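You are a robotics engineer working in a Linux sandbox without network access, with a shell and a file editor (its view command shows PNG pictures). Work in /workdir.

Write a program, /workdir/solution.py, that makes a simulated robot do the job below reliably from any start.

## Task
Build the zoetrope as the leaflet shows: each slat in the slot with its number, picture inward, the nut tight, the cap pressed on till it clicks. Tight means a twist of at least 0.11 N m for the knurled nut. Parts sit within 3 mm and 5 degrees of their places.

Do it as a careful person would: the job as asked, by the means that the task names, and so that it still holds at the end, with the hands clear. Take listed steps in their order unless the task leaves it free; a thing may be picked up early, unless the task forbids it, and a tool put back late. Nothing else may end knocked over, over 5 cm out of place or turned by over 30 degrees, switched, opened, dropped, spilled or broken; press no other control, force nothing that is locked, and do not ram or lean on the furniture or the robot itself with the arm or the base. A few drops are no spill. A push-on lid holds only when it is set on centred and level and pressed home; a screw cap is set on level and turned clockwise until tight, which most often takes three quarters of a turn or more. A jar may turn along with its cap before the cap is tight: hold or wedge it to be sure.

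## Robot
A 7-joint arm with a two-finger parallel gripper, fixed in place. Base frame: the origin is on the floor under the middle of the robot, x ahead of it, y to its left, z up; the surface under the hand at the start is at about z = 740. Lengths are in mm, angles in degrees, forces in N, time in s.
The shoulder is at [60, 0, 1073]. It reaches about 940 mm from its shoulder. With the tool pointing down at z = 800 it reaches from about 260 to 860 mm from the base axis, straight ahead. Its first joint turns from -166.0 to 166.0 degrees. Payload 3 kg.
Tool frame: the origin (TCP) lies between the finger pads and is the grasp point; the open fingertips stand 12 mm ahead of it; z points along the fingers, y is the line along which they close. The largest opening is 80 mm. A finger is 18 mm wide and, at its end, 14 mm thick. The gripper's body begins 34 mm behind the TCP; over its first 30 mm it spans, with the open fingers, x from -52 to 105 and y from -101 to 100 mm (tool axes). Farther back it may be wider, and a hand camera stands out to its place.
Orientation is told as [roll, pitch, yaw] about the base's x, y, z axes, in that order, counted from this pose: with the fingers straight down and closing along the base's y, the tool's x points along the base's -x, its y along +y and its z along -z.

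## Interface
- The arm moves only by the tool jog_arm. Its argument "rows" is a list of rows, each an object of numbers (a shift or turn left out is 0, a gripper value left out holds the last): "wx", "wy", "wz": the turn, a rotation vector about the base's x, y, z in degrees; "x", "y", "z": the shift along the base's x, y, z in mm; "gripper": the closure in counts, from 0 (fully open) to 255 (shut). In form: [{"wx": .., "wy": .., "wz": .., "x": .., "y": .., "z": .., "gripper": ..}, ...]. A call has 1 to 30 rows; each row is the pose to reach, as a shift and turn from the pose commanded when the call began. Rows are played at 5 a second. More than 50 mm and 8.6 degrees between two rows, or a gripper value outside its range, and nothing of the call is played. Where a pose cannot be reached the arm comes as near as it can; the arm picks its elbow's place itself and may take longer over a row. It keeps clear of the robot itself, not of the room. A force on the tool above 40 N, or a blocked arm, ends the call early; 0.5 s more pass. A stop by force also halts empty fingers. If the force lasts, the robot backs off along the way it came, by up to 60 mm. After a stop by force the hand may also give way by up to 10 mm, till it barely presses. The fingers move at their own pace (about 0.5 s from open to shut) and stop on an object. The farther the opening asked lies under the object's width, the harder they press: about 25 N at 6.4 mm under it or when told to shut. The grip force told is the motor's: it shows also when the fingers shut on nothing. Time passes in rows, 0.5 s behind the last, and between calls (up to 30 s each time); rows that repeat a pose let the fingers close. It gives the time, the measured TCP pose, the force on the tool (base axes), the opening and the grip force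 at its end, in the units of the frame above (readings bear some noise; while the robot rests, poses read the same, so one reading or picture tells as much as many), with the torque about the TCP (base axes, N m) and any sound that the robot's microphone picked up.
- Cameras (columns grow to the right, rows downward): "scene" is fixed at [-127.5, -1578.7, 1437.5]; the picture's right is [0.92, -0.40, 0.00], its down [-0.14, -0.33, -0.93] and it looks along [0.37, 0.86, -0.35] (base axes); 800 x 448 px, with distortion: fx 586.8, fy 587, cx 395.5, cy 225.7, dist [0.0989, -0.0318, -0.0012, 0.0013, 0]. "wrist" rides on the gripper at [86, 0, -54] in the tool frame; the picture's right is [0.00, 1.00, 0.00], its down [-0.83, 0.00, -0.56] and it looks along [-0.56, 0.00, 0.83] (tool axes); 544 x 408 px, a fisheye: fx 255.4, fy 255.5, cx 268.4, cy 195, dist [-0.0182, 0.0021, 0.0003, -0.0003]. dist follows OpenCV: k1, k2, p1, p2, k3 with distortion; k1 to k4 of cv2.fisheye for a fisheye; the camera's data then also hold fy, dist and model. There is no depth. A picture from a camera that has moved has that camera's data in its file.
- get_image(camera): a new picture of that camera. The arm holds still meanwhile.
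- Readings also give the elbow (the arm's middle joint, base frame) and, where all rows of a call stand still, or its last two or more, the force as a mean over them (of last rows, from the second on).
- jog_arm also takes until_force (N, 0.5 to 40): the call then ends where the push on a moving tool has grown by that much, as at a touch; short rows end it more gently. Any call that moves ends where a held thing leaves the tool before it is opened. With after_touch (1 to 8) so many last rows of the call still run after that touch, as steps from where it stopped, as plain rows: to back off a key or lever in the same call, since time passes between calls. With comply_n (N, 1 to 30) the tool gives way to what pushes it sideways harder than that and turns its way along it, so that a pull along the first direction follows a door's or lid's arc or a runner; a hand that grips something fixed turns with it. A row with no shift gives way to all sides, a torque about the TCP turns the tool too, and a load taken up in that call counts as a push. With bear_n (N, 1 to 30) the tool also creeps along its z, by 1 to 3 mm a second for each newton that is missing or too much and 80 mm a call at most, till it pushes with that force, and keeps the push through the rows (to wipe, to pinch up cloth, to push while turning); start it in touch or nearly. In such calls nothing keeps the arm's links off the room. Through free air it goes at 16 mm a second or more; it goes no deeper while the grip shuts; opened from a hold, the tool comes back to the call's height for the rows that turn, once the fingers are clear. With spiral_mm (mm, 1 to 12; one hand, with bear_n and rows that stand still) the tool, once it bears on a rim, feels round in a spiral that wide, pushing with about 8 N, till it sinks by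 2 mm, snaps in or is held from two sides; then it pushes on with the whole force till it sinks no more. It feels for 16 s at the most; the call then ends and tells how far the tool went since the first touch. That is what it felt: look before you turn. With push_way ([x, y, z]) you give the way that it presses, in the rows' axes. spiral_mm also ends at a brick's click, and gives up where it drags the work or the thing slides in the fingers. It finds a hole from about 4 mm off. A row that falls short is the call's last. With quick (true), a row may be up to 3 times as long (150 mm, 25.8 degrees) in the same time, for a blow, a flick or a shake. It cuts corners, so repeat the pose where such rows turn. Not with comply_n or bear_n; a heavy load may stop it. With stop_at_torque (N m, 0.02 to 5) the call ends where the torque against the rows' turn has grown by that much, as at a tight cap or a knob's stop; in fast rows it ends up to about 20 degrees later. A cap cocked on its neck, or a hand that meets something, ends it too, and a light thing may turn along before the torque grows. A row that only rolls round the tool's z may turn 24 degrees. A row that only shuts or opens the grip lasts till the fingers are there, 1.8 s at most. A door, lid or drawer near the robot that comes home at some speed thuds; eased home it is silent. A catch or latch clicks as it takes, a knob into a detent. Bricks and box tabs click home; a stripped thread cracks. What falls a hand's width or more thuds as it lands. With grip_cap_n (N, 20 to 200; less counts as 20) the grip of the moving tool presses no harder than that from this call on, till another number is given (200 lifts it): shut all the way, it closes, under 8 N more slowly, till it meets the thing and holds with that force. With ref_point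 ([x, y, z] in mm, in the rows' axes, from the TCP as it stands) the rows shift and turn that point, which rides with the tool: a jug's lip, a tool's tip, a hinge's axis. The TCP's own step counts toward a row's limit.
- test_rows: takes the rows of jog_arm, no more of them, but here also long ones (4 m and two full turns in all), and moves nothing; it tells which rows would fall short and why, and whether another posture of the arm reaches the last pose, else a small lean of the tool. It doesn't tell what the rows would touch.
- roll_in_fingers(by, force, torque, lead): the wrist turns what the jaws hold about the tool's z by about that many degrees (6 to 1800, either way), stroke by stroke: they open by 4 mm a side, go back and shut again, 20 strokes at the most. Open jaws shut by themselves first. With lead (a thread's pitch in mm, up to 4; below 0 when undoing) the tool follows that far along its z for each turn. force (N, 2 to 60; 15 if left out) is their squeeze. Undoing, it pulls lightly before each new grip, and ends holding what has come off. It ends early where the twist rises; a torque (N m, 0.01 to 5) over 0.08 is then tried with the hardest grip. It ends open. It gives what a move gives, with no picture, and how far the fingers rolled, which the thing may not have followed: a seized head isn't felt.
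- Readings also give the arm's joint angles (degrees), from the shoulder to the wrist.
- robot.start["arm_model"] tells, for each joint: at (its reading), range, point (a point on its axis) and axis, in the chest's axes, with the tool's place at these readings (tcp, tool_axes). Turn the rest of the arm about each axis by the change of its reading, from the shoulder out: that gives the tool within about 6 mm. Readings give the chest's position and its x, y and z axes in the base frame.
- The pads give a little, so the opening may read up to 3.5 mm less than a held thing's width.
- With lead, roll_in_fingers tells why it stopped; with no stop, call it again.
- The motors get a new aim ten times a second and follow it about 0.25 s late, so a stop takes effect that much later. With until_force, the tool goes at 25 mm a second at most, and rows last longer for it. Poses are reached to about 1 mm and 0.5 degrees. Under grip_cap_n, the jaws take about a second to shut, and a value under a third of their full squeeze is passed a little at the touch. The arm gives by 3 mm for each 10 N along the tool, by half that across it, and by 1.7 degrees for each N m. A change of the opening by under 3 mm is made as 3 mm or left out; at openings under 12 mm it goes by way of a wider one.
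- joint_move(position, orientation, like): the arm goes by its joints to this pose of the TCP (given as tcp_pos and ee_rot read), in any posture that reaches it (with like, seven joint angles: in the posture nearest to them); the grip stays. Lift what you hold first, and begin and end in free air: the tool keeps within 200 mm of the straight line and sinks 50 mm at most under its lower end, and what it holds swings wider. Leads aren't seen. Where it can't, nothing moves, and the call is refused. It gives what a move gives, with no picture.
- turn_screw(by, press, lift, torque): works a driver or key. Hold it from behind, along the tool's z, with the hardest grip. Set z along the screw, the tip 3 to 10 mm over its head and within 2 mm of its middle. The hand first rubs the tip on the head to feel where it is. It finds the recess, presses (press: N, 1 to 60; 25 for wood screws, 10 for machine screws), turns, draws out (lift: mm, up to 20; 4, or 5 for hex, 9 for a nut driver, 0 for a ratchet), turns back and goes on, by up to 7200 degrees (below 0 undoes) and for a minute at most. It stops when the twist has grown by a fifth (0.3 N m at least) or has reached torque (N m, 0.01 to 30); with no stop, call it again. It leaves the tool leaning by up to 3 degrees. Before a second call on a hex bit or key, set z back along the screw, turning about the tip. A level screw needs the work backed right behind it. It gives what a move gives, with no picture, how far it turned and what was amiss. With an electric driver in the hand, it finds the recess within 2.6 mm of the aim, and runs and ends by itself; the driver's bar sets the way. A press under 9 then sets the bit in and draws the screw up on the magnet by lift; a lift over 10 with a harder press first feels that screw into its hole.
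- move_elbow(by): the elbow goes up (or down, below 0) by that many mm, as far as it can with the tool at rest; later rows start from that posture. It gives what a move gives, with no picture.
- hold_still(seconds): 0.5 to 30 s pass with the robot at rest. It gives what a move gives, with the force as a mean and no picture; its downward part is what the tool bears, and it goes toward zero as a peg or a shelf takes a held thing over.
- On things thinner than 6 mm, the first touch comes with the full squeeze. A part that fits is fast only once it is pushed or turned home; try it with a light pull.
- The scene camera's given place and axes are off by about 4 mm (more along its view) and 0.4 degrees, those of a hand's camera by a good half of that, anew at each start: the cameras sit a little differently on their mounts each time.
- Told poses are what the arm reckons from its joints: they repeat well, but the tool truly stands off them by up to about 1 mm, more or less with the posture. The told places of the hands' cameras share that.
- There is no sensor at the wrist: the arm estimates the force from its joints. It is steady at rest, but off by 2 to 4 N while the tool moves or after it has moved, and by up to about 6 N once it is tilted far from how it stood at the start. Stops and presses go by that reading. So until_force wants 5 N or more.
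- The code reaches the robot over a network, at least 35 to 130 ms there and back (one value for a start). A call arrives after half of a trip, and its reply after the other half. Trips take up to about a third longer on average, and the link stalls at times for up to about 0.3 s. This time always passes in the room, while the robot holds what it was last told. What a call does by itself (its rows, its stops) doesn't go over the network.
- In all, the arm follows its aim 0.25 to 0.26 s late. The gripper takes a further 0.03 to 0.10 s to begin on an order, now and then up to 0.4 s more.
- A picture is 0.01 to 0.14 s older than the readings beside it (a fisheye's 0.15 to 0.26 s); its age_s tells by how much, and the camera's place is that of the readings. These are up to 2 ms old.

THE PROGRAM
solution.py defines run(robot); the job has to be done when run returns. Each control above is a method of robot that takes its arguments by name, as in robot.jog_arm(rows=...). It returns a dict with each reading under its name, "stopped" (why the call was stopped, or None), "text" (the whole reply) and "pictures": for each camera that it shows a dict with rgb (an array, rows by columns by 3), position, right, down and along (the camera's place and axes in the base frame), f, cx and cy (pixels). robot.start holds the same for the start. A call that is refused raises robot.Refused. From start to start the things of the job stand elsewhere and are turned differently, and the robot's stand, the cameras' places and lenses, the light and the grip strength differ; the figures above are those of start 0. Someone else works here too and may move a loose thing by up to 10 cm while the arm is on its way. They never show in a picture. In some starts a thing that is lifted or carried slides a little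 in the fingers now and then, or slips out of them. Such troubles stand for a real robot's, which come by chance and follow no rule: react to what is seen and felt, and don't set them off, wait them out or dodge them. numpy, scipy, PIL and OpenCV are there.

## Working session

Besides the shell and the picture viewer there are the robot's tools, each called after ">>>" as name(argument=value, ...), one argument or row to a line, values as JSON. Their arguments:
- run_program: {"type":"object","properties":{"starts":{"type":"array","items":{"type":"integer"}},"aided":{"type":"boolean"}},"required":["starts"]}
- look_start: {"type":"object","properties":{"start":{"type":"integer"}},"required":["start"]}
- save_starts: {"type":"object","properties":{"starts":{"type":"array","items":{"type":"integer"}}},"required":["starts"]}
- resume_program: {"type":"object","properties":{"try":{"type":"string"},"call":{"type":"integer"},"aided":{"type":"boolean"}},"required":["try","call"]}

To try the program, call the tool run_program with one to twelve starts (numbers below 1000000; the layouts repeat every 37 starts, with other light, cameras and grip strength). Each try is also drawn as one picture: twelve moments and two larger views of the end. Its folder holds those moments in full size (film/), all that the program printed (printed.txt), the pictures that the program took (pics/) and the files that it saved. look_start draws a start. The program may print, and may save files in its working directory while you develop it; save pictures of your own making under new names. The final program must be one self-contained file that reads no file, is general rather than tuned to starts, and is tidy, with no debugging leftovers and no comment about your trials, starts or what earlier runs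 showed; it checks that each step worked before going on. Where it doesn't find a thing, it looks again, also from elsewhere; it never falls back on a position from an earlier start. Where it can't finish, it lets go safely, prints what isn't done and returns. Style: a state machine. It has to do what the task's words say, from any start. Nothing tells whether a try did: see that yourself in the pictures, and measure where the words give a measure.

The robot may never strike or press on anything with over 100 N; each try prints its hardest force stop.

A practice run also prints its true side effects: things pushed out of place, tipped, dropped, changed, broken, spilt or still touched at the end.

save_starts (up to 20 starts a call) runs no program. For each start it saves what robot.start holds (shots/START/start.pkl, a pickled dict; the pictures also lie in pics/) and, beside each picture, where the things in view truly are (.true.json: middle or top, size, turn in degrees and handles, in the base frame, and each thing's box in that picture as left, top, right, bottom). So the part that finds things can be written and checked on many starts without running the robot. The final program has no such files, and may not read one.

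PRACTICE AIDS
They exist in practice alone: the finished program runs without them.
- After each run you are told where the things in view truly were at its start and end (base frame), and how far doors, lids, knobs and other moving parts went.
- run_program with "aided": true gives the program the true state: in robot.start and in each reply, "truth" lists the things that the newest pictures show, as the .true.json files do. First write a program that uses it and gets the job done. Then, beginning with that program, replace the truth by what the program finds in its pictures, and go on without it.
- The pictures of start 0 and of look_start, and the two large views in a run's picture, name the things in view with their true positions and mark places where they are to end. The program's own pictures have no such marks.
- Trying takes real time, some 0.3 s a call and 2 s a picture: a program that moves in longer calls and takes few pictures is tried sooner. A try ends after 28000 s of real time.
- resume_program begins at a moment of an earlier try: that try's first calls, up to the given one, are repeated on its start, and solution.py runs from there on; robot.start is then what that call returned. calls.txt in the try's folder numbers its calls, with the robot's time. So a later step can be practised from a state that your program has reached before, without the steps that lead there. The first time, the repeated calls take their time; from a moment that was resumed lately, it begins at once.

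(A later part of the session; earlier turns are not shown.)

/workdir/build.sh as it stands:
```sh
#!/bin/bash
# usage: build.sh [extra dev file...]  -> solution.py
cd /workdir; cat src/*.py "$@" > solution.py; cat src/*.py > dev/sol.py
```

```bash
cd /workdir; cat src/90_job*
```

```text
# ---------------------------------------------------------------- the job

class State(Enum):
    SURVEY = auto()
    CHOOSE = auto()
    FETCH = auto()
    SET_DOWN = auto()
    SHIFT_RACK = auto()
    DRAG = auto()
    THREAD = auto()
    TIGHTEN = auto()
    UNSCREW = auto()
    PRESS = auto()
    SEAT_SLAT = auto()
    TURN_DRUM = auto()
    STRAIGHTEN = auto()
    SEAT_HOOP = auto()
    INSPECT = auto()
    RECOVER = auto()
    SEARCH = auto()
    GIVE_UP = auto()
    DONE = auto()


class Job:
    """The state machine: each state is the method of its name, which returns the next state."""
    PATIENCE, ROUNDS = 80, 20

    def __init__(self, robot):
        self.arm, self.bench = Arm(robot), Bench()
        self.pilot, self.planner = Pilot(self.arm, self.bench), Planner(self.arm, self.bench)
        self.scout, self.hand = Scout(self.arm, self.bench, self.pilot), Hand(self.arm, self.bench, self.pilot)
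        self.thing = None
        self.lost_at = None
        self.trouble = "it takes too many steps"
        self.slats_upright = False
        self.asides = {}
        self.counts = Counter()
        self.dragged = {rack: np.zeros(3) for rack in RACKS}

    def run(self, state=State.SURVEY):
        while state is not State.DONE:
            if self.count("steps", self.bench.next) > self.PATIENCE:
                state = State.GIVE_UP
            state = self.step(state)

    def step(self, state):
        try:
            return getattr(self, state.name.lower())()
        except Lost as trouble:
            self.trouble, self.thing, self.lost_at = trouble, trouble.thing, None
            return State.SEARCH
        except Setback as trouble:
            self.trouble = trouble
            return State.RECOVER
        except GiveUp as trouble:
            self.trouble = trouble
            return State.GIVE_UP

    def count(self, *key):
        """How often this has come up, this time included."""
        self.counts[key] += 1
        return self.counts[key]

    def survey(self):
        self.scout.survey(17 * (self.count("survey") % 3 - 1))
        return State.CHOOSE

    def choose(self):
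        """Goes on with the next thing, or first sees to one that the drum would be in the way of."""
        bench, self.thing = self.bench, self.hand.thing or self.bench.next
        if not len(bench.free_spots):
            return State.SURVEY
        if self.hand.thing:
            return self.placing()
        if self.thing is None:
            return State.INSPECT
        if self.thing is CAP and bench.knows(CAP) and bench.holder(CAP):
            return State.PRESS
        if self.thing is HOOP and not self.slats_upright and bench.knows(HOOP) and not bench.lies_askew(HOOP):
            return State.STRAIGHTEN
        return self.look_ahead() or State.FETCH

    def look_ahead(self):
        """The state that sees to a later thing which is out of place or would get hard to take, if there is one."""
        bench, planner = self.bench, self.planner
        ahead = SLATS[self.thing.number:] if self.thing in SLATS else (COLLAR, NUT, CAP) if self.thing is DISK else ()
        for later in ahead:
            if not bench.knows(later) or later in bench.done or self.counts["ahead", later] > 2:
                continue
            if later in STACK:
                state = not planner.is_handy(later) and State.FETCH
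            elif self.thing is SLATS[0]:
                state = not planner.is_handy(later) and State.SHIFT_RACK
            else:
                state = (bench.lies_askew(later) or planner.gets_cramped(later)) and State.FETCH
            if state:
                self.thing = later
                self.count("ahead", later)
                return state
        return None

    def placing(self):
        """The state that puts down what is held."""
        if self.thing in SLATS:
            return State.SEAT_SLAT
        if self.thing is not self.bench.next or not self.hand.grip.true:
            return State.SET_DOWN
        if self.thing is HOOP:
            return State.SEAT_HOOP if self.slats_upright else State.SET_DOWN
        return State.THREAD

    # Taking things up and putting them aside

    def fetch(self):
        bench, planner, thing = self.bench, self.planner, self.thing
        if not bench.knows(thing) or (bench.lies_askew(thing) and thing is not self.scout.just_found):
            raise Lost(thing)
        grip = planner.direct_grip(thing) if thing in SLATS else planner.grip(thing)
        if grip is None and thing in SLATS:
            can_turn = thing is bench.next and bench.slats_in(DISK) and not bench.lies_askew(thing)
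            if can_turn and planner.true_grip(thing) and self.count("turn", thing) < 3:
                return State.TURN_DRUM
            grip = planner.passing_grip(thing)
        if grip is None:
            return State.DRAG if bench.lies_askew(thing) else State.SHIFT_RACK
        if thing in SLATS and not grip.true:
            self.scout.check_spindle(*self.scout.look_over(bench.place(DISK), 230, (90,)))
        pose, grip = self.look_before_taking(thing, grip)
        if pose is None:
            return State.FETCH
        self.scout.just_found = None
        if bench.holder(thing) is FOOT:
            bench.lose(thing)
            self.hand.take(thing, pose, grip)
            return State.TIGHTEN if self.count("tighten") % 3 else State.UNSCREW
        self.hand.take(thing, pose, replace(grip, true=False) if thing in STACK and pose.tilt > 1 else grip)
        self.hand.draw_out()
        return self.placing()

    def look_before_taking(self, thing, grip):
        """Measures a thing from close by and hovers over the grip; tells its pose and the grip, unless it has moved."""
        arm, bench, scout = self.arm, self.bench, self.scout
        planned, holder = bench.pose(thing), bench.holder(thing)
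        if holder in RACKS:
            pose = scout.check_slat(thing, scout.face_slat(thing, grip))
        else:
            self.pilot.travel(grip.backed(min(thing.rise, 80)))
            if holder:
                scout.check_spindle(arm.look())
            elif not bench.lies_askew(thing):
                scout.check(thing, arm.look())
            pose = bench.pose(thing)
        if apart(bench.place(thing), planned.place) > 5 or angle_between(pose.axes, planned.axes) > 4:
            return None, None
        grip = pose.carry(planned.relate(grip))
        if holder in RACKS:
            self.pilot.travel(grip.backed(30))
        return pose, grip

    def set_down(self):
        """Puts what is held on the bench, where it can be taken with a better grip."""
        arm, bench, hand, thing = self.arm, self.bench, self.hand, self.thing
        down = self.planner.free_spot(thing, hand.grip)
        if down is None:
            raise GiveUp(f"there is no free place for the {thing.name}")
        self.pilot.travel(down.backed(30))
        hand.check_hold()
        arm.feel(down.backed(0.5), 8, step=4)
        pose = hand.pose
        hand.release(hand.grip.width + 5, 24, rows=6)
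        hand.release(down.opening, 21, rows=1)
        stands = thing not in SLATS and min(pose.tilt, 180 if thing in (NUT, CAP) else 180 - pose.tilt) < 40
        standing = upright(at(pose.world(thing.middle), bench.table), pose.facing * (thing is DISK))
        bench.enter(thing, standing if stands else pose)
        return State.CHOOSE

    def drag(self):
        """Slides a thing under the fingertips out of a place where it cannot be gripped."""
        arm, bench, thing = self.arm, self.bench, self.thing
        way = None if bench.holder(thing) else self.planner.drag(thing)
        if way is None:
            raise GiveUp(f"there is no way to take hold of the {thing.name}")
        self.pilot.travel(way[0].raised(25))
        self.scout.just_found = None
        if arm.feel(way[0].raised(-8), 7):
            for step in way[1:]:
                arm.wipe(step, 8)
            bench.enter(thing, way[-1].carry(way[0].relate(bench.pose(thing))))
        arm.lift(25, step=8)
        return State.CHOOSE

    def shift_rack(self):
        """Drags a rack a little by one of its slats, to make room for the hand."""
        arm, bench = self.arm, self.bench
        shift = self.planner.rack_shift(self.thing, self.dragged)
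        if shift is None:
            self.counts["ahead", self.thing] = 3
            return State.DRAG if self.thing is bench.next else State.CHOOSE
        by, slat, grip = shift
        rack = bench.holder(slat)
        pose, grip = self.look_before_taking(slat, grip)
        if pose:
            self.hand.close_on(grip)
            arm.feel(grip.shifted(by), 18, step=2.5)
            moved = at(arm.tool.place - grip.place, 0)
            self.dragged[rack] += moved
            bench.enter(rack, bench.pose(rack).shifted(0.93 * moved))
            self.hand.release(9, 30, rows=5)
        return State.CHOOSE

    # The parts on the spindle

    def thread(self):
        arm, bench, hand, part = self.arm, self.bench, self.hand, self.thing
        hover = self.planner.over_spindle(part, hand.grip)
        if hover is None:
            return State.SET_DOWN
        self.pilot.travel(hover)
        view = arm.look()
        hand.check_hold()
        if part is not DISK:
            self.scout.check_spindle(view)
        tip = upright(bench.pose(FOOT).world(Foot.SPINDLE * UP), hand.pose.facing)
        if apart(tip.place, hand.pose.place) > 6:
            return State.THREAD
        arm.heard = ""
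        if part is CAP:
            hand.feel_in(tip, 12, 5, 8, HOLE_SEARCH)
            hand.release(2 * CAP.radius + 14, 30)
            bench.put(CAP, FOOT, HOMES[CAP][1].raised(1))
            return State.PRESS
        if part is NUT:
            hand.feel_in(tip, 24, 9, 8, HOLE_SEARCH)
            return State.TIGHTEN
        hand.feel_in(tip, 14, 9, 10, HOLE_SEARCH)
        shoulder = upright(at(hand.pose.place, bench.table + Foot.SHOULDER), tip.facing)
        depth = min(shoulder.place[2] - bench.home(part).place[2] - 1.5, hand.grip.place[2] + 7)
        hand.feel_in(shoulder, depth, depth / 2, 10, SHOULDER_SEARCH)
        return self.leave_on_spindle()

    def leave_on_spindle(self):
        """Lets go of the part and draws the hand clear; a loose one has to show at its place."""
        arm, bench, part = self.arm, self.bench, self.thing
        bench.mount(part)
        if part is DISK:
            bench.enter(DISK, upright(bench.place(DISK), self.hand.pose.facing))
        self.hand.release(2 * part.radius + 14, bench.table + Foot.SPINDLE + 45 - arm.aim.place[2], step=15)
        view = arm.look()
        with suppress(Lost):
            self.scout.check_spindle(view)
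        if part.slides and not self.scout.is_home(part, [view]):
            bench.lose(part)
            raise Lost(part)
        return State.CHOOSE

    def tighten(self):
        """Runs the nut down, and then feels that it takes well over the twist that counts as tight."""
        arm, bench = self.arm, self.bench
        highest = bench.home(NUT).place[2] + NUT.grip + 6
        self.pilot.load = None
        for _ in range(5):
            stopped = arm.call("roll_in_fingers", by=720, force=15, torque=0.16, lead=1.0)["stopped"]
            arm.line(replace(arm.aim, place=at(bench.place(FOOT), min(arm.aim.place[2], highest))), step=3)
            if stopped:
                break
        arm.fingers(0)
        if abs(arm.gap - 2 * NUT.radius) > 5:
            raise Setback("the nut is not on the spindle")
        bench.put(NUT, FOOT, upright((arm.aim.place[2] - NUT.grip - bench.table) * UP))
        if not self.hand.wring(0.16):
            raise Setback("the nut is not tight")
        return self.leave_on_spindle()

    def unscrew(self):
        """Takes off a nut that does not get tight, to look at it on the bench."""
        arm = self.arm
        load, self.pilot.load = self.pilot.load, None
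        for _ in range(4):
            if arm.call("roll_in_fingers", by=-720, force=25, lead=-1.0)["stopped"]:
                break
        arm.fingers(0)
        if arm.feel(arm.aim.raised(24), 10):
            raise Setback("the nut does not come off")
        self.pilot.load = load
        return State.SET_DOWN

    def press(self):
        """Presses on the cap with the shut fingers, a little harder with each step, till it clicks."""
        arm, top = self.arm, self.bench.home(CAP).world(CAP.height * UP)
        poke = self.planner.best((Grip.poke(top, yaw) for yaw in YAWS), (FOOT, *STACK), (0, 20))
        if poke is None:
            raise GiveUp("the cap is out of reach")
        self.pilot.travel(poke.raised(20))
        self.scout.check_spindle(arm.look())
        poke = replace(poke, place=at(self.bench.place(FOOT), poke.place[2]))
        arm.line(poke.raised(12), rest=1)
        if not arm.feel(poke.raised(-4), 8):
            raise Lost(CAP)
        step = min(1.5 * self.count("press"), 4.5)
        for _ in range(int(24 / step)):
            if arm.heard_click or not arm.play(arm.rows_to(arm.aim.raised(-step), rest=2)):
                break
        arm.line(poke.raised(5), step=8)
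        if not arm.heard_click:
            raise Setback("the cap does not click")
        return self.leave_on_spindle()

    # The slats

    def seat_slat(self):
        """Stands the slat that is held in its slot or, with a grip that does not fit there, in another for now."""
        arm, bench, hand, slat = self.arm, self.bench, self.hand, self.thing
        stand = self.planner.free_slot(slat, hand.grip)
        if stand is None:
            return State.SET_DOWN
        holder, slot = stand
        depth, true_grip = holder.RIM - holder.FLOOR, hand.grip.true
        for high in (True, False):
            over = bench.pose(holder).carry(slot).raised(depth + 16).carry(hand.grip)
            self.pilot.travel(high and self.pilot.aloft(over) or over)
            view = arm.look()
            hand.check_hold()
            with nullcontext() if high else suppress(Lost):
                if holder is DISK and true_grip:
                    self.scout.check_spindle(view)
        mouth = bench.pose(holder).carry(slot).raised(depth)
        smooth = hand.feel_in(mouth, depth - 3, 4, 7, SLOT_SEARCH)
        if not arm.reply["stopped"]:
            arm.lift(-2.5, step=1, rest=3)
        hand.release_slat()
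        bench.put(slat, holder, slot)
        self.slats_upright = False
        if not (smooth and true_grip):
            self.measure_leans()
        return State.CHOOSE

    def turn_drum(self):
        """Turns the drum so that the next slots come within reach."""
        turns = np.array([by for by in range(-165, 166, 15) if by])
        gains = self.planner.easy_slats(self.bench.pose(DISK).facing + turns) - abs(turns) / 200
        self.turn_by([turns[i] for i in np.argsort(-gains) if gains[i] > 0])
        return State.CHOOSE

    def turn_by(self, turns):
        """Makes the first of these turns that it can, by a slat that stands in the drum."""
        arm, bench = self.arm, self.bench
        way = self.planner.drum_turn(turns)
        if way is None:
            raise Setback("the drum cannot be turned as it has to be")
        by, slat, grip = way
        pose, grip = self.look_before_taking(slat, grip)
        if pose:
            drum = bench.pose(DISK)
            self.hand.close_on(grip)
            angles = np.r_[np.linspace(0, by, int(abs(by) / 3) + 2), by, by]
            arm.follow([drum.spun(angle).carry(drum.relate(grip)) for angle in angles])
            bench.enter(DISK, drum.spun(by))
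            self.hand.release(8.5, 50, rows=8, step=6)
            self.scout.check_spindle(arm.look())

    def measure_leans(self):
        """How far each seated slat leans outward, and the views that tell it; one that is amiss is looked for."""
        bench = self.bench
        views = self.scout.look_over(bench.place(DISK), 260, (-90, 90), aside=0)
        if not self.scout.find(DISK, views, bench.place(DISK), 20):
            raise Lost(DISK)
        leans = {slat: slat_lean(views, bench.home(slat)) for slat in bench.done if slat in SLATS}
        for slat, lean in leans.items():
            if not abs(lean) < 6 and self.count("unseen", slat) < 3:
                bench.lose(slat)
                raise Lost(slat)
        return leans, views

    def straighten(self):
        """Pinches the tops of slats that lean, since the hoop only goes over upright ones.

        Where a pinch has left a slat leaning, the next one is set a little to the other side.
        """
        leans, _ = self.measure_leans()
        fussy = self.count("straighten") < self.ROUNDS
        crooked = [slat for slat, lean in leans.items() if lean > 2 or (fussy and lean < -2)]
        for slat in crooked:
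            aside = np.clip(self.asides[slat] + 0.5 * np.sign(leans[slat]), -1.5, 1.5) if slat in self.asides else 0
            pose = self.bench.pose(slat).carry(upright(aside * FRONT))
            grip = self.planner.best(map(pose.carry, slat.pinches), (slat,), (0, 30))
            if grip is None:
                self.turn_by((90, -90, 60, -60))
                break
            self.pilot.travel(grip.backed(25))
            self.arm.line(grip, step=10, rest=1)
            self.hand.release(grip.width, 12, rows=8, step=4)
            self.asides[slat] = aside
        self.slats_upright = not crooked
        return State.CHOOSE

    # The hoop

    def seat_hoop(self):
        arm, bench, hand = self.arm, self.bench, self.hand
        away = at(hand.pose.place - bench.place(DISK), 0)
        if hand.pose.place[2] < bench.place(DISK)[2]:
            hand.bring(hand.pose.shifted(unit(away) * max(0, 215 - np.linalg.norm(away))), step=8)
        grips = (upright(bench.home(HOOP).place + 24 * UP, yaw).carry(hand.grip) for yaw in YAWS)
        hover = self.planner.best((replace(grip, cost=abs(apart(grip.place, arm.chain.shoulder) - 540) / 20)
                                   for grip in grips), SLATS, (0, -24))
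        if hover is None:
            return State.SET_DOWN
        self.pilot.travel(hover)
        for gap in (19, 15):
            view = arm.look()
            hand.check_hold()
            self.scout.check_drum(view)
            fit = fit_outline([view], HOOP.outline, hand.pose, TILTING, 7)
            if fit.share(40) < 0.3:
                raise Setback("the hoop does not show in the hand")
            self.pilot.load = HOOP, fit.pose.relate(replace(hand.grip, place=arm.aim.place, axes=arm.aim.axes))
            hand.bring(upright(bench.home(HOOP).place + gap * UP, fit.pose.facing), step=3, swing=1, rest=2)
        arm.lift(2 - gap, step=1.5, rest=2)
        hand.release(24, 40, rows=5)
        bench.mount(HOOP)
        return State.CHOOSE

    def inspect(self):
        """Sees that the hoop sits at its place over upright slats; if not, it has to come off again."""
        bench, home = self.bench, self.bench.home(HOOP)
        leans, views = self.measure_leans()
        fit = fit_outline(views, HOOP.outline, home.raised(2), TILTING, 7)
        seated = fit.share() > 0.4 and np.abs(fit.pose.place - home.place).max() < 2.6 and fit.pose.tilt < 1.6
        crooked = [slat.name for slat, lean in leans.items() if abs(lean) > 2.9]
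        if not seated or (crooked and self.counts["straighten",] < self.ROUNDS):
            self.slats_upright = False
            bench.lose(HOOP)
            raise Lost(HOOP)
        if crooked:
            print("Built, but these still lean:", ", ".join(crooked))
        return State.DONE

    # When something has gone wrong

    def recover(self):
        """Backs off after a setback.

        What is still held is tried again, and then set down for a new grip; what has left the fingers is looked for.
        """
        arm, hand = self.arm, self.hand
        arm.settle(1.5)
        holds, self.lost_at, self.scout.just_found = hand.holds(), arm.tool.place, None
        if not holds:
            arm.fingers(arm.gap + 14)
        if arm.aim.place[2] < self.pilot.clear_height(arm.aim):
            arm.play(arm.rows_to(arm.aim.backed(24), step=8))
        if holds:
            self.thing, tries = hand.thing, self.count("held", hand.thing)
            if tries % (4 if hand.thing in SLATS else 2) == 0:
                return State.SET_DOWN
            if hand.thing in SLATS:
                self.scout.measure_held(90 * (tries % 4 - 1))
        elif hand.thing:
            self.thing, self.pilot.load = hand.thing, None
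            return State.SEARCH
        return State.CHOOSE

    def search(self):
        self.scout.search(self.thing, self.lost_at)
        return State.CHOOSE

    def give_up(self):
        """Puts down what is held, draws the hand clear, and tells what is left."""
        arm, bench, hand = self.arm, self.bench, self.hand
        with suppress(Setback, GiveUp):
            if hand.holds():
                self.thing = hand.thing
                self.set_down()
        with suppress(Setback):
            if hand.holds():
                arm.feel(arm.aim.raised(bench.table - arm.aim.place[2]), 8, step=4)
            hand.release(arm.gap + 14, max(0, bench.table + 260 - arm.aim.place[2]))
        left = [thing.name for thing in ORDER if thing not in bench.done] or ["the last check"]
        print(f"Stopped, as {self.trouble}. Not done:", ", ".join(left))
        return State.DONE


def run(robot):
    Job(robot).run()
```

```bash
cd /workdir; ./build.sh dev/rec.py; cat dev/rec.py
```

```text
# ---- dev only
import pickle, time, traceback, builtins, os
np.set_printoptions(precision=1, suppress=True, linewidth=220)
_log = open('log.txt', 'a')
def print(*a, **k):
    builtins.print(*a, **k, file=_log, flush=True)
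class Rec:
    count = 0; truth = []; calls = 0; own = 0; budget = 1500; job = None; skip = False
class OutOfBudget(BaseException): pass
class Proxy:
    """Counts calls, logs stops and sounds."""
    def __init__(self, robot): self._r = robot; self.start = robot.start; self.Refused = robot.Refused
    def __getattr__(self, name):
        def call(**k):
            Rec.calls += 1; Rec.own += 1
            if Rec.own > Rec.budget: raise OutOfBudget()
            try: o = getattr(self._r, name)(**k)
            except self._r.Refused as e:
                print('   ! refused', Rec.calls, name, str(e)[:200], {a: np.round(b).tolist() for a, b in k.items() if a != 'rows'}); raise
            text = o.get('text', '')
            heard = [l for l in text.split('\n') if 'heard' in l]
            if heard or (o.get('stopped') and ('until_force' not in k or 'left' in o['stopped'])) or 'hold nothing' in text or 'out of reach' in text:
                print('   !', Rec.calls, name, 't=%.0f' % o['t'], o['tcp_pos'], o['finger_gap'], (o.get('stopped') or '')[:150], [h[-80:] for h in heard], o['wrist_force'][2], 'reach' * ('out of reach' in text))
            return o
        return call
THINGS = (*ORDER, FOOT, LEAFLET, *RACKS)
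def key(t): return None if t is None else THINGS.index(t)
def unkey(k): return None if k is None else THINGS[k]
def pack(b):
    return dict(table=b.table, wood=b.wood, free_spots=b.free_spots, away=[key(t) for t in b.away], done=[key(t) for t in b.done],
                stands={key(t): (key(h), h.slots.index(p) if h and p in h.slots else (p.place, p.axes)) for t, (h, p) in b.stands.items()})
def unpack(b, d):
    b.table, b.wood, b.free_spots = d['table'], d['wood'], d['free_spots']
    b.away, b.done = {unkey(k) for k in d['away']}, [unkey(k) for k in d['done']]
    b.stands = {unkey(t): (unkey(h), unkey(h).slots[p] if isinstance(p, int) else Pose(*p)) for t, (h, p) in d['stands'].items()}
def _rec_look(self):
    self.settle()
    o = self.robot.get_image(camera="wrist")
    Rec.truth = o.get('truth', [])
    pic = o['pictures']['wrist']; job = Rec.job; load = job.pilot.load
    pickle.dump(dict(pic=pic, p=self.tool.place, R=self.tool.axes, gap=self.gap, errors=self.errors, truth=Rec.truth, bench=pack(job.bench), call=Rec.calls,
                     load=load and (key(load[0]), load[1].__dict__)), open('p%03d.pkl' % Rec.count, 'wb'))
    Rec.count += 1
    if load and Rec.truth:
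        thing, grip = load; pose = grip.holding(self.tool); mid = pose.world(thing.box[0, 5] / 2 * UP)
        t = min(tr(thing.name.split()[0]), key=lambda t: np.linalg.norm(t['centre'] - mid), default=None)
        if t:
            off = (t['centre'] - mid) @ self.tool.axes
            if abs(off).max() > 2.2 or t.get('tilt', 0) > 1: print('   HAND', thing.name, 'p', Rec.count - 1, 'off', off, 'tilt', t.get('tilt'), 'gap', self.gap)
    return View(Shot(pic, self.tool, self.gap), self.errors)
Arm.look = _rec_look
def tr(name):
    return [t for t in Rec.truth if name in t['name']]
def dump_state(job):
    load = job.pilot.load
    pickle.dump(dict(bench=pack(job.bench), errors=job.arm.errors, thing=key(job.thing), load=load and (key(load[0]), load[1].__dict__), lost_at=job.lost_at,
                     aim=(job.arm.aim.place, job.arm.aim.axes), dragged=[job.dragged[r] for r in RACKS], upright=job.slats_upright), open('state_%04d.pkl' % Rec.calls, 'wb'))
def resume(robot, run, call):
    d = pickle.load(open('/workdir/runs/%s/state_%04d.pkl' % (run, call), 'rb'))
    first = pickle.load(open('/workdir/runs/%s/start.pkl' % run, 'rb'))
    p = Proxy(robot); p.start = {**first, **{k: v for k, v in robot.start.items() if k != 'arm_model'}}
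    job = Rec.job = Job(p); unpack(job.bench, d['bench']); job.arm.errors = d['errors']; job.thing = unkey(d['thing']); job.lost_at = d['lost_at']
    job.pilot.load = d['load'] and (unkey(d['load'][0]), Grip(**d['load'][1])); job.arm.aim = Pose(*d['aim']); job.dragged = dict(zip(RACKS, d['dragged'])); job.slats_upright = d.get('upright', False)
    Rec.calls = call; pickle.dump(first, open('start.pkl', 'wb'))
    return job
def fresh(robot):
    pickle.dump({k: v for k, v in robot.start.items() if k not in ('pictures', 'truth')}, open('start.pkl', 'wb'))
    Rec.job = Job(Proxy(robot))
    return Rec.job
_step = Job.step
def step(self, state):
    dump_state(self)
    if state in (State.RECOVER, State.SEARCH, State.GIVE_UP): print('  TROUBLE', self.trouble)
    if state is not State.CHOOSE: print('%s %s t=%.0f p=%d c=%d' % (state.name, self.thing and self.thing.name, self.arm.reply['t'], Rec.count, Rec.calls))
    t0 = time.process_time()
    r = _step(self, state)
    if time.process_time() - t0 > 6: print('   slow', state.name, round(time.process_time() - t0))
    return r
Job.step = step
_sink = Hand.sink
def sink(self, mouth, depth, force):
    r = _sink(self, mouth, depth, force)
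    if r != depth: print('   sink %.1f of %.1f' % (r, depth), mouth.place, self.arm.reply['wrist_force'])
    return r
Hand.sink = sink
_ml = Job.measure_leans
def ml(self):
    r = _ml(self); print('   leans', np.array(list(r[0].values())), 'p', Rec.count)
    if HOOP in self.bench.done:
        fit = fit_outline(r[1], HOOP.outline, self.bench.home(HOOP).raised(2), TILTING, 7)
        print('   hoop', fit.pose.place - self.bench.home(HOOP).place, 'tilt %.1f share %.2f' % (fit.pose.tilt, fit.share()))
    return r
Job.measure_leans = ml
_take = Hand.take
def take(self, thing, pose, grip):
    if grip.axes[2, 2] > -0.999 or grip.cost > 15: print('   grip', thing.name, 'tilt %.0f cost %.0f w %.0f' % (180 - grip.tilt, grip.cost, grip.width), grip.true)
    return _take(self, thing, pose, grip)
Hand.take = take
def versus(thing, pose):
    mid = pose.world(thing.middle); t = min(tr(thing.name.split()[0]), key=lambda t: np.linalg.norm(t['centre'] - mid), default=None)
    return '%s tilt %.0f' % (mid.round(), pose.tilt) + (' true tilt %s err %s' % (t.get('tilt'), (mid - t['centre']).round()) if t else '')
_best = Hunt.best
def best(self, guesses, seeds, *a):
    r = _best(self, guesses, seeds, *a); print('   hunt p%d' % Rec.count, ' '.join('%.2f' % v[0] for v in r), versus(self.thing, r[0][1])); return r
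Hunt.best = best
_ef = Bench.enter_fallen
def ef(self, thing, pose):
    _ef(self, thing, pose); print('   FOUND', thing.name, self.holder(thing) and self.holder(thing).name, versus(thing, self.pose(thing)))
Bench.enter_fallen = ef
_mh = Scout.measure_held
def mh(self, spin):
    thing, a = self.pilot.load; _mh(self, spin); b = self.pilot.load[1]; tool = self.arm.tool
    print('   held', (b.holding(tool).place - a.holding(tool).place) @ tool.axes, 'turn %.1f' % angle_between(a.axes, b.axes), versus(thing, b.holding(tool)))
Scout.measure_held = mh
_gu = Job.give_up
def gu(self):
    # dev: go on past a slat that is lost, to see more of the job
    if Rec.skip and self.thing in SLATS and self.thing not in self.bench.done and not self.hand.thing and self.count('skip') < 4:
        print('   SKIP', self.thing.name, [(t['centre'], t['yaw'], t['tilt']) for t in tr('slat') if t.get('tilt', 0) > 5])
        self.bench.done.append(self.thing); self.bench.away.add(self.thing); return State.CHOOSE
    return _gu(self)
Job.give_up = gu
def guarded(f):
    try: f()
    except OutOfBudget: print('OUT OF BUDGET')
    except Exception: print(traceback.format_exc())
    print('END calls', Rec.calls, 'done', len(Rec.job.bench.done))
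def run(robot):
    guarded(fresh(robot).run)
_wr = Hand.wring
def wr(self, twist):
    seen = []; _settle = self.arm.settle
    def settle(*a): _settle(*a); seen.append(round(float(self.arm.moment[2]), 2))
    self.arm.settle = settle
    try: r = _wr(self, twist)
    finally: del self.arm.settle
    print('   twist', r, seen, 'grip', self.arm.reply['grasp_force']); return r
Hand.wring = wr
_cf = Hunt.confirm
def cf(self, guess):
    r = _cf(self, guess); print('   confirm %.2f' % r[0], versus(self.thing, r[1])); return r
Hunt.confirm = cf
_fs = Planner.free_spot
def fs(self, thing, grip):
    r = _fs(self, thing, grip)
    if r: print('   down at', r.place.round(), 'tool tilt %.0f thing tilt %.0f' % (180 - r.tilt, grip.holding(r).tilt))
    return r
Planner.free_spot = fs
```

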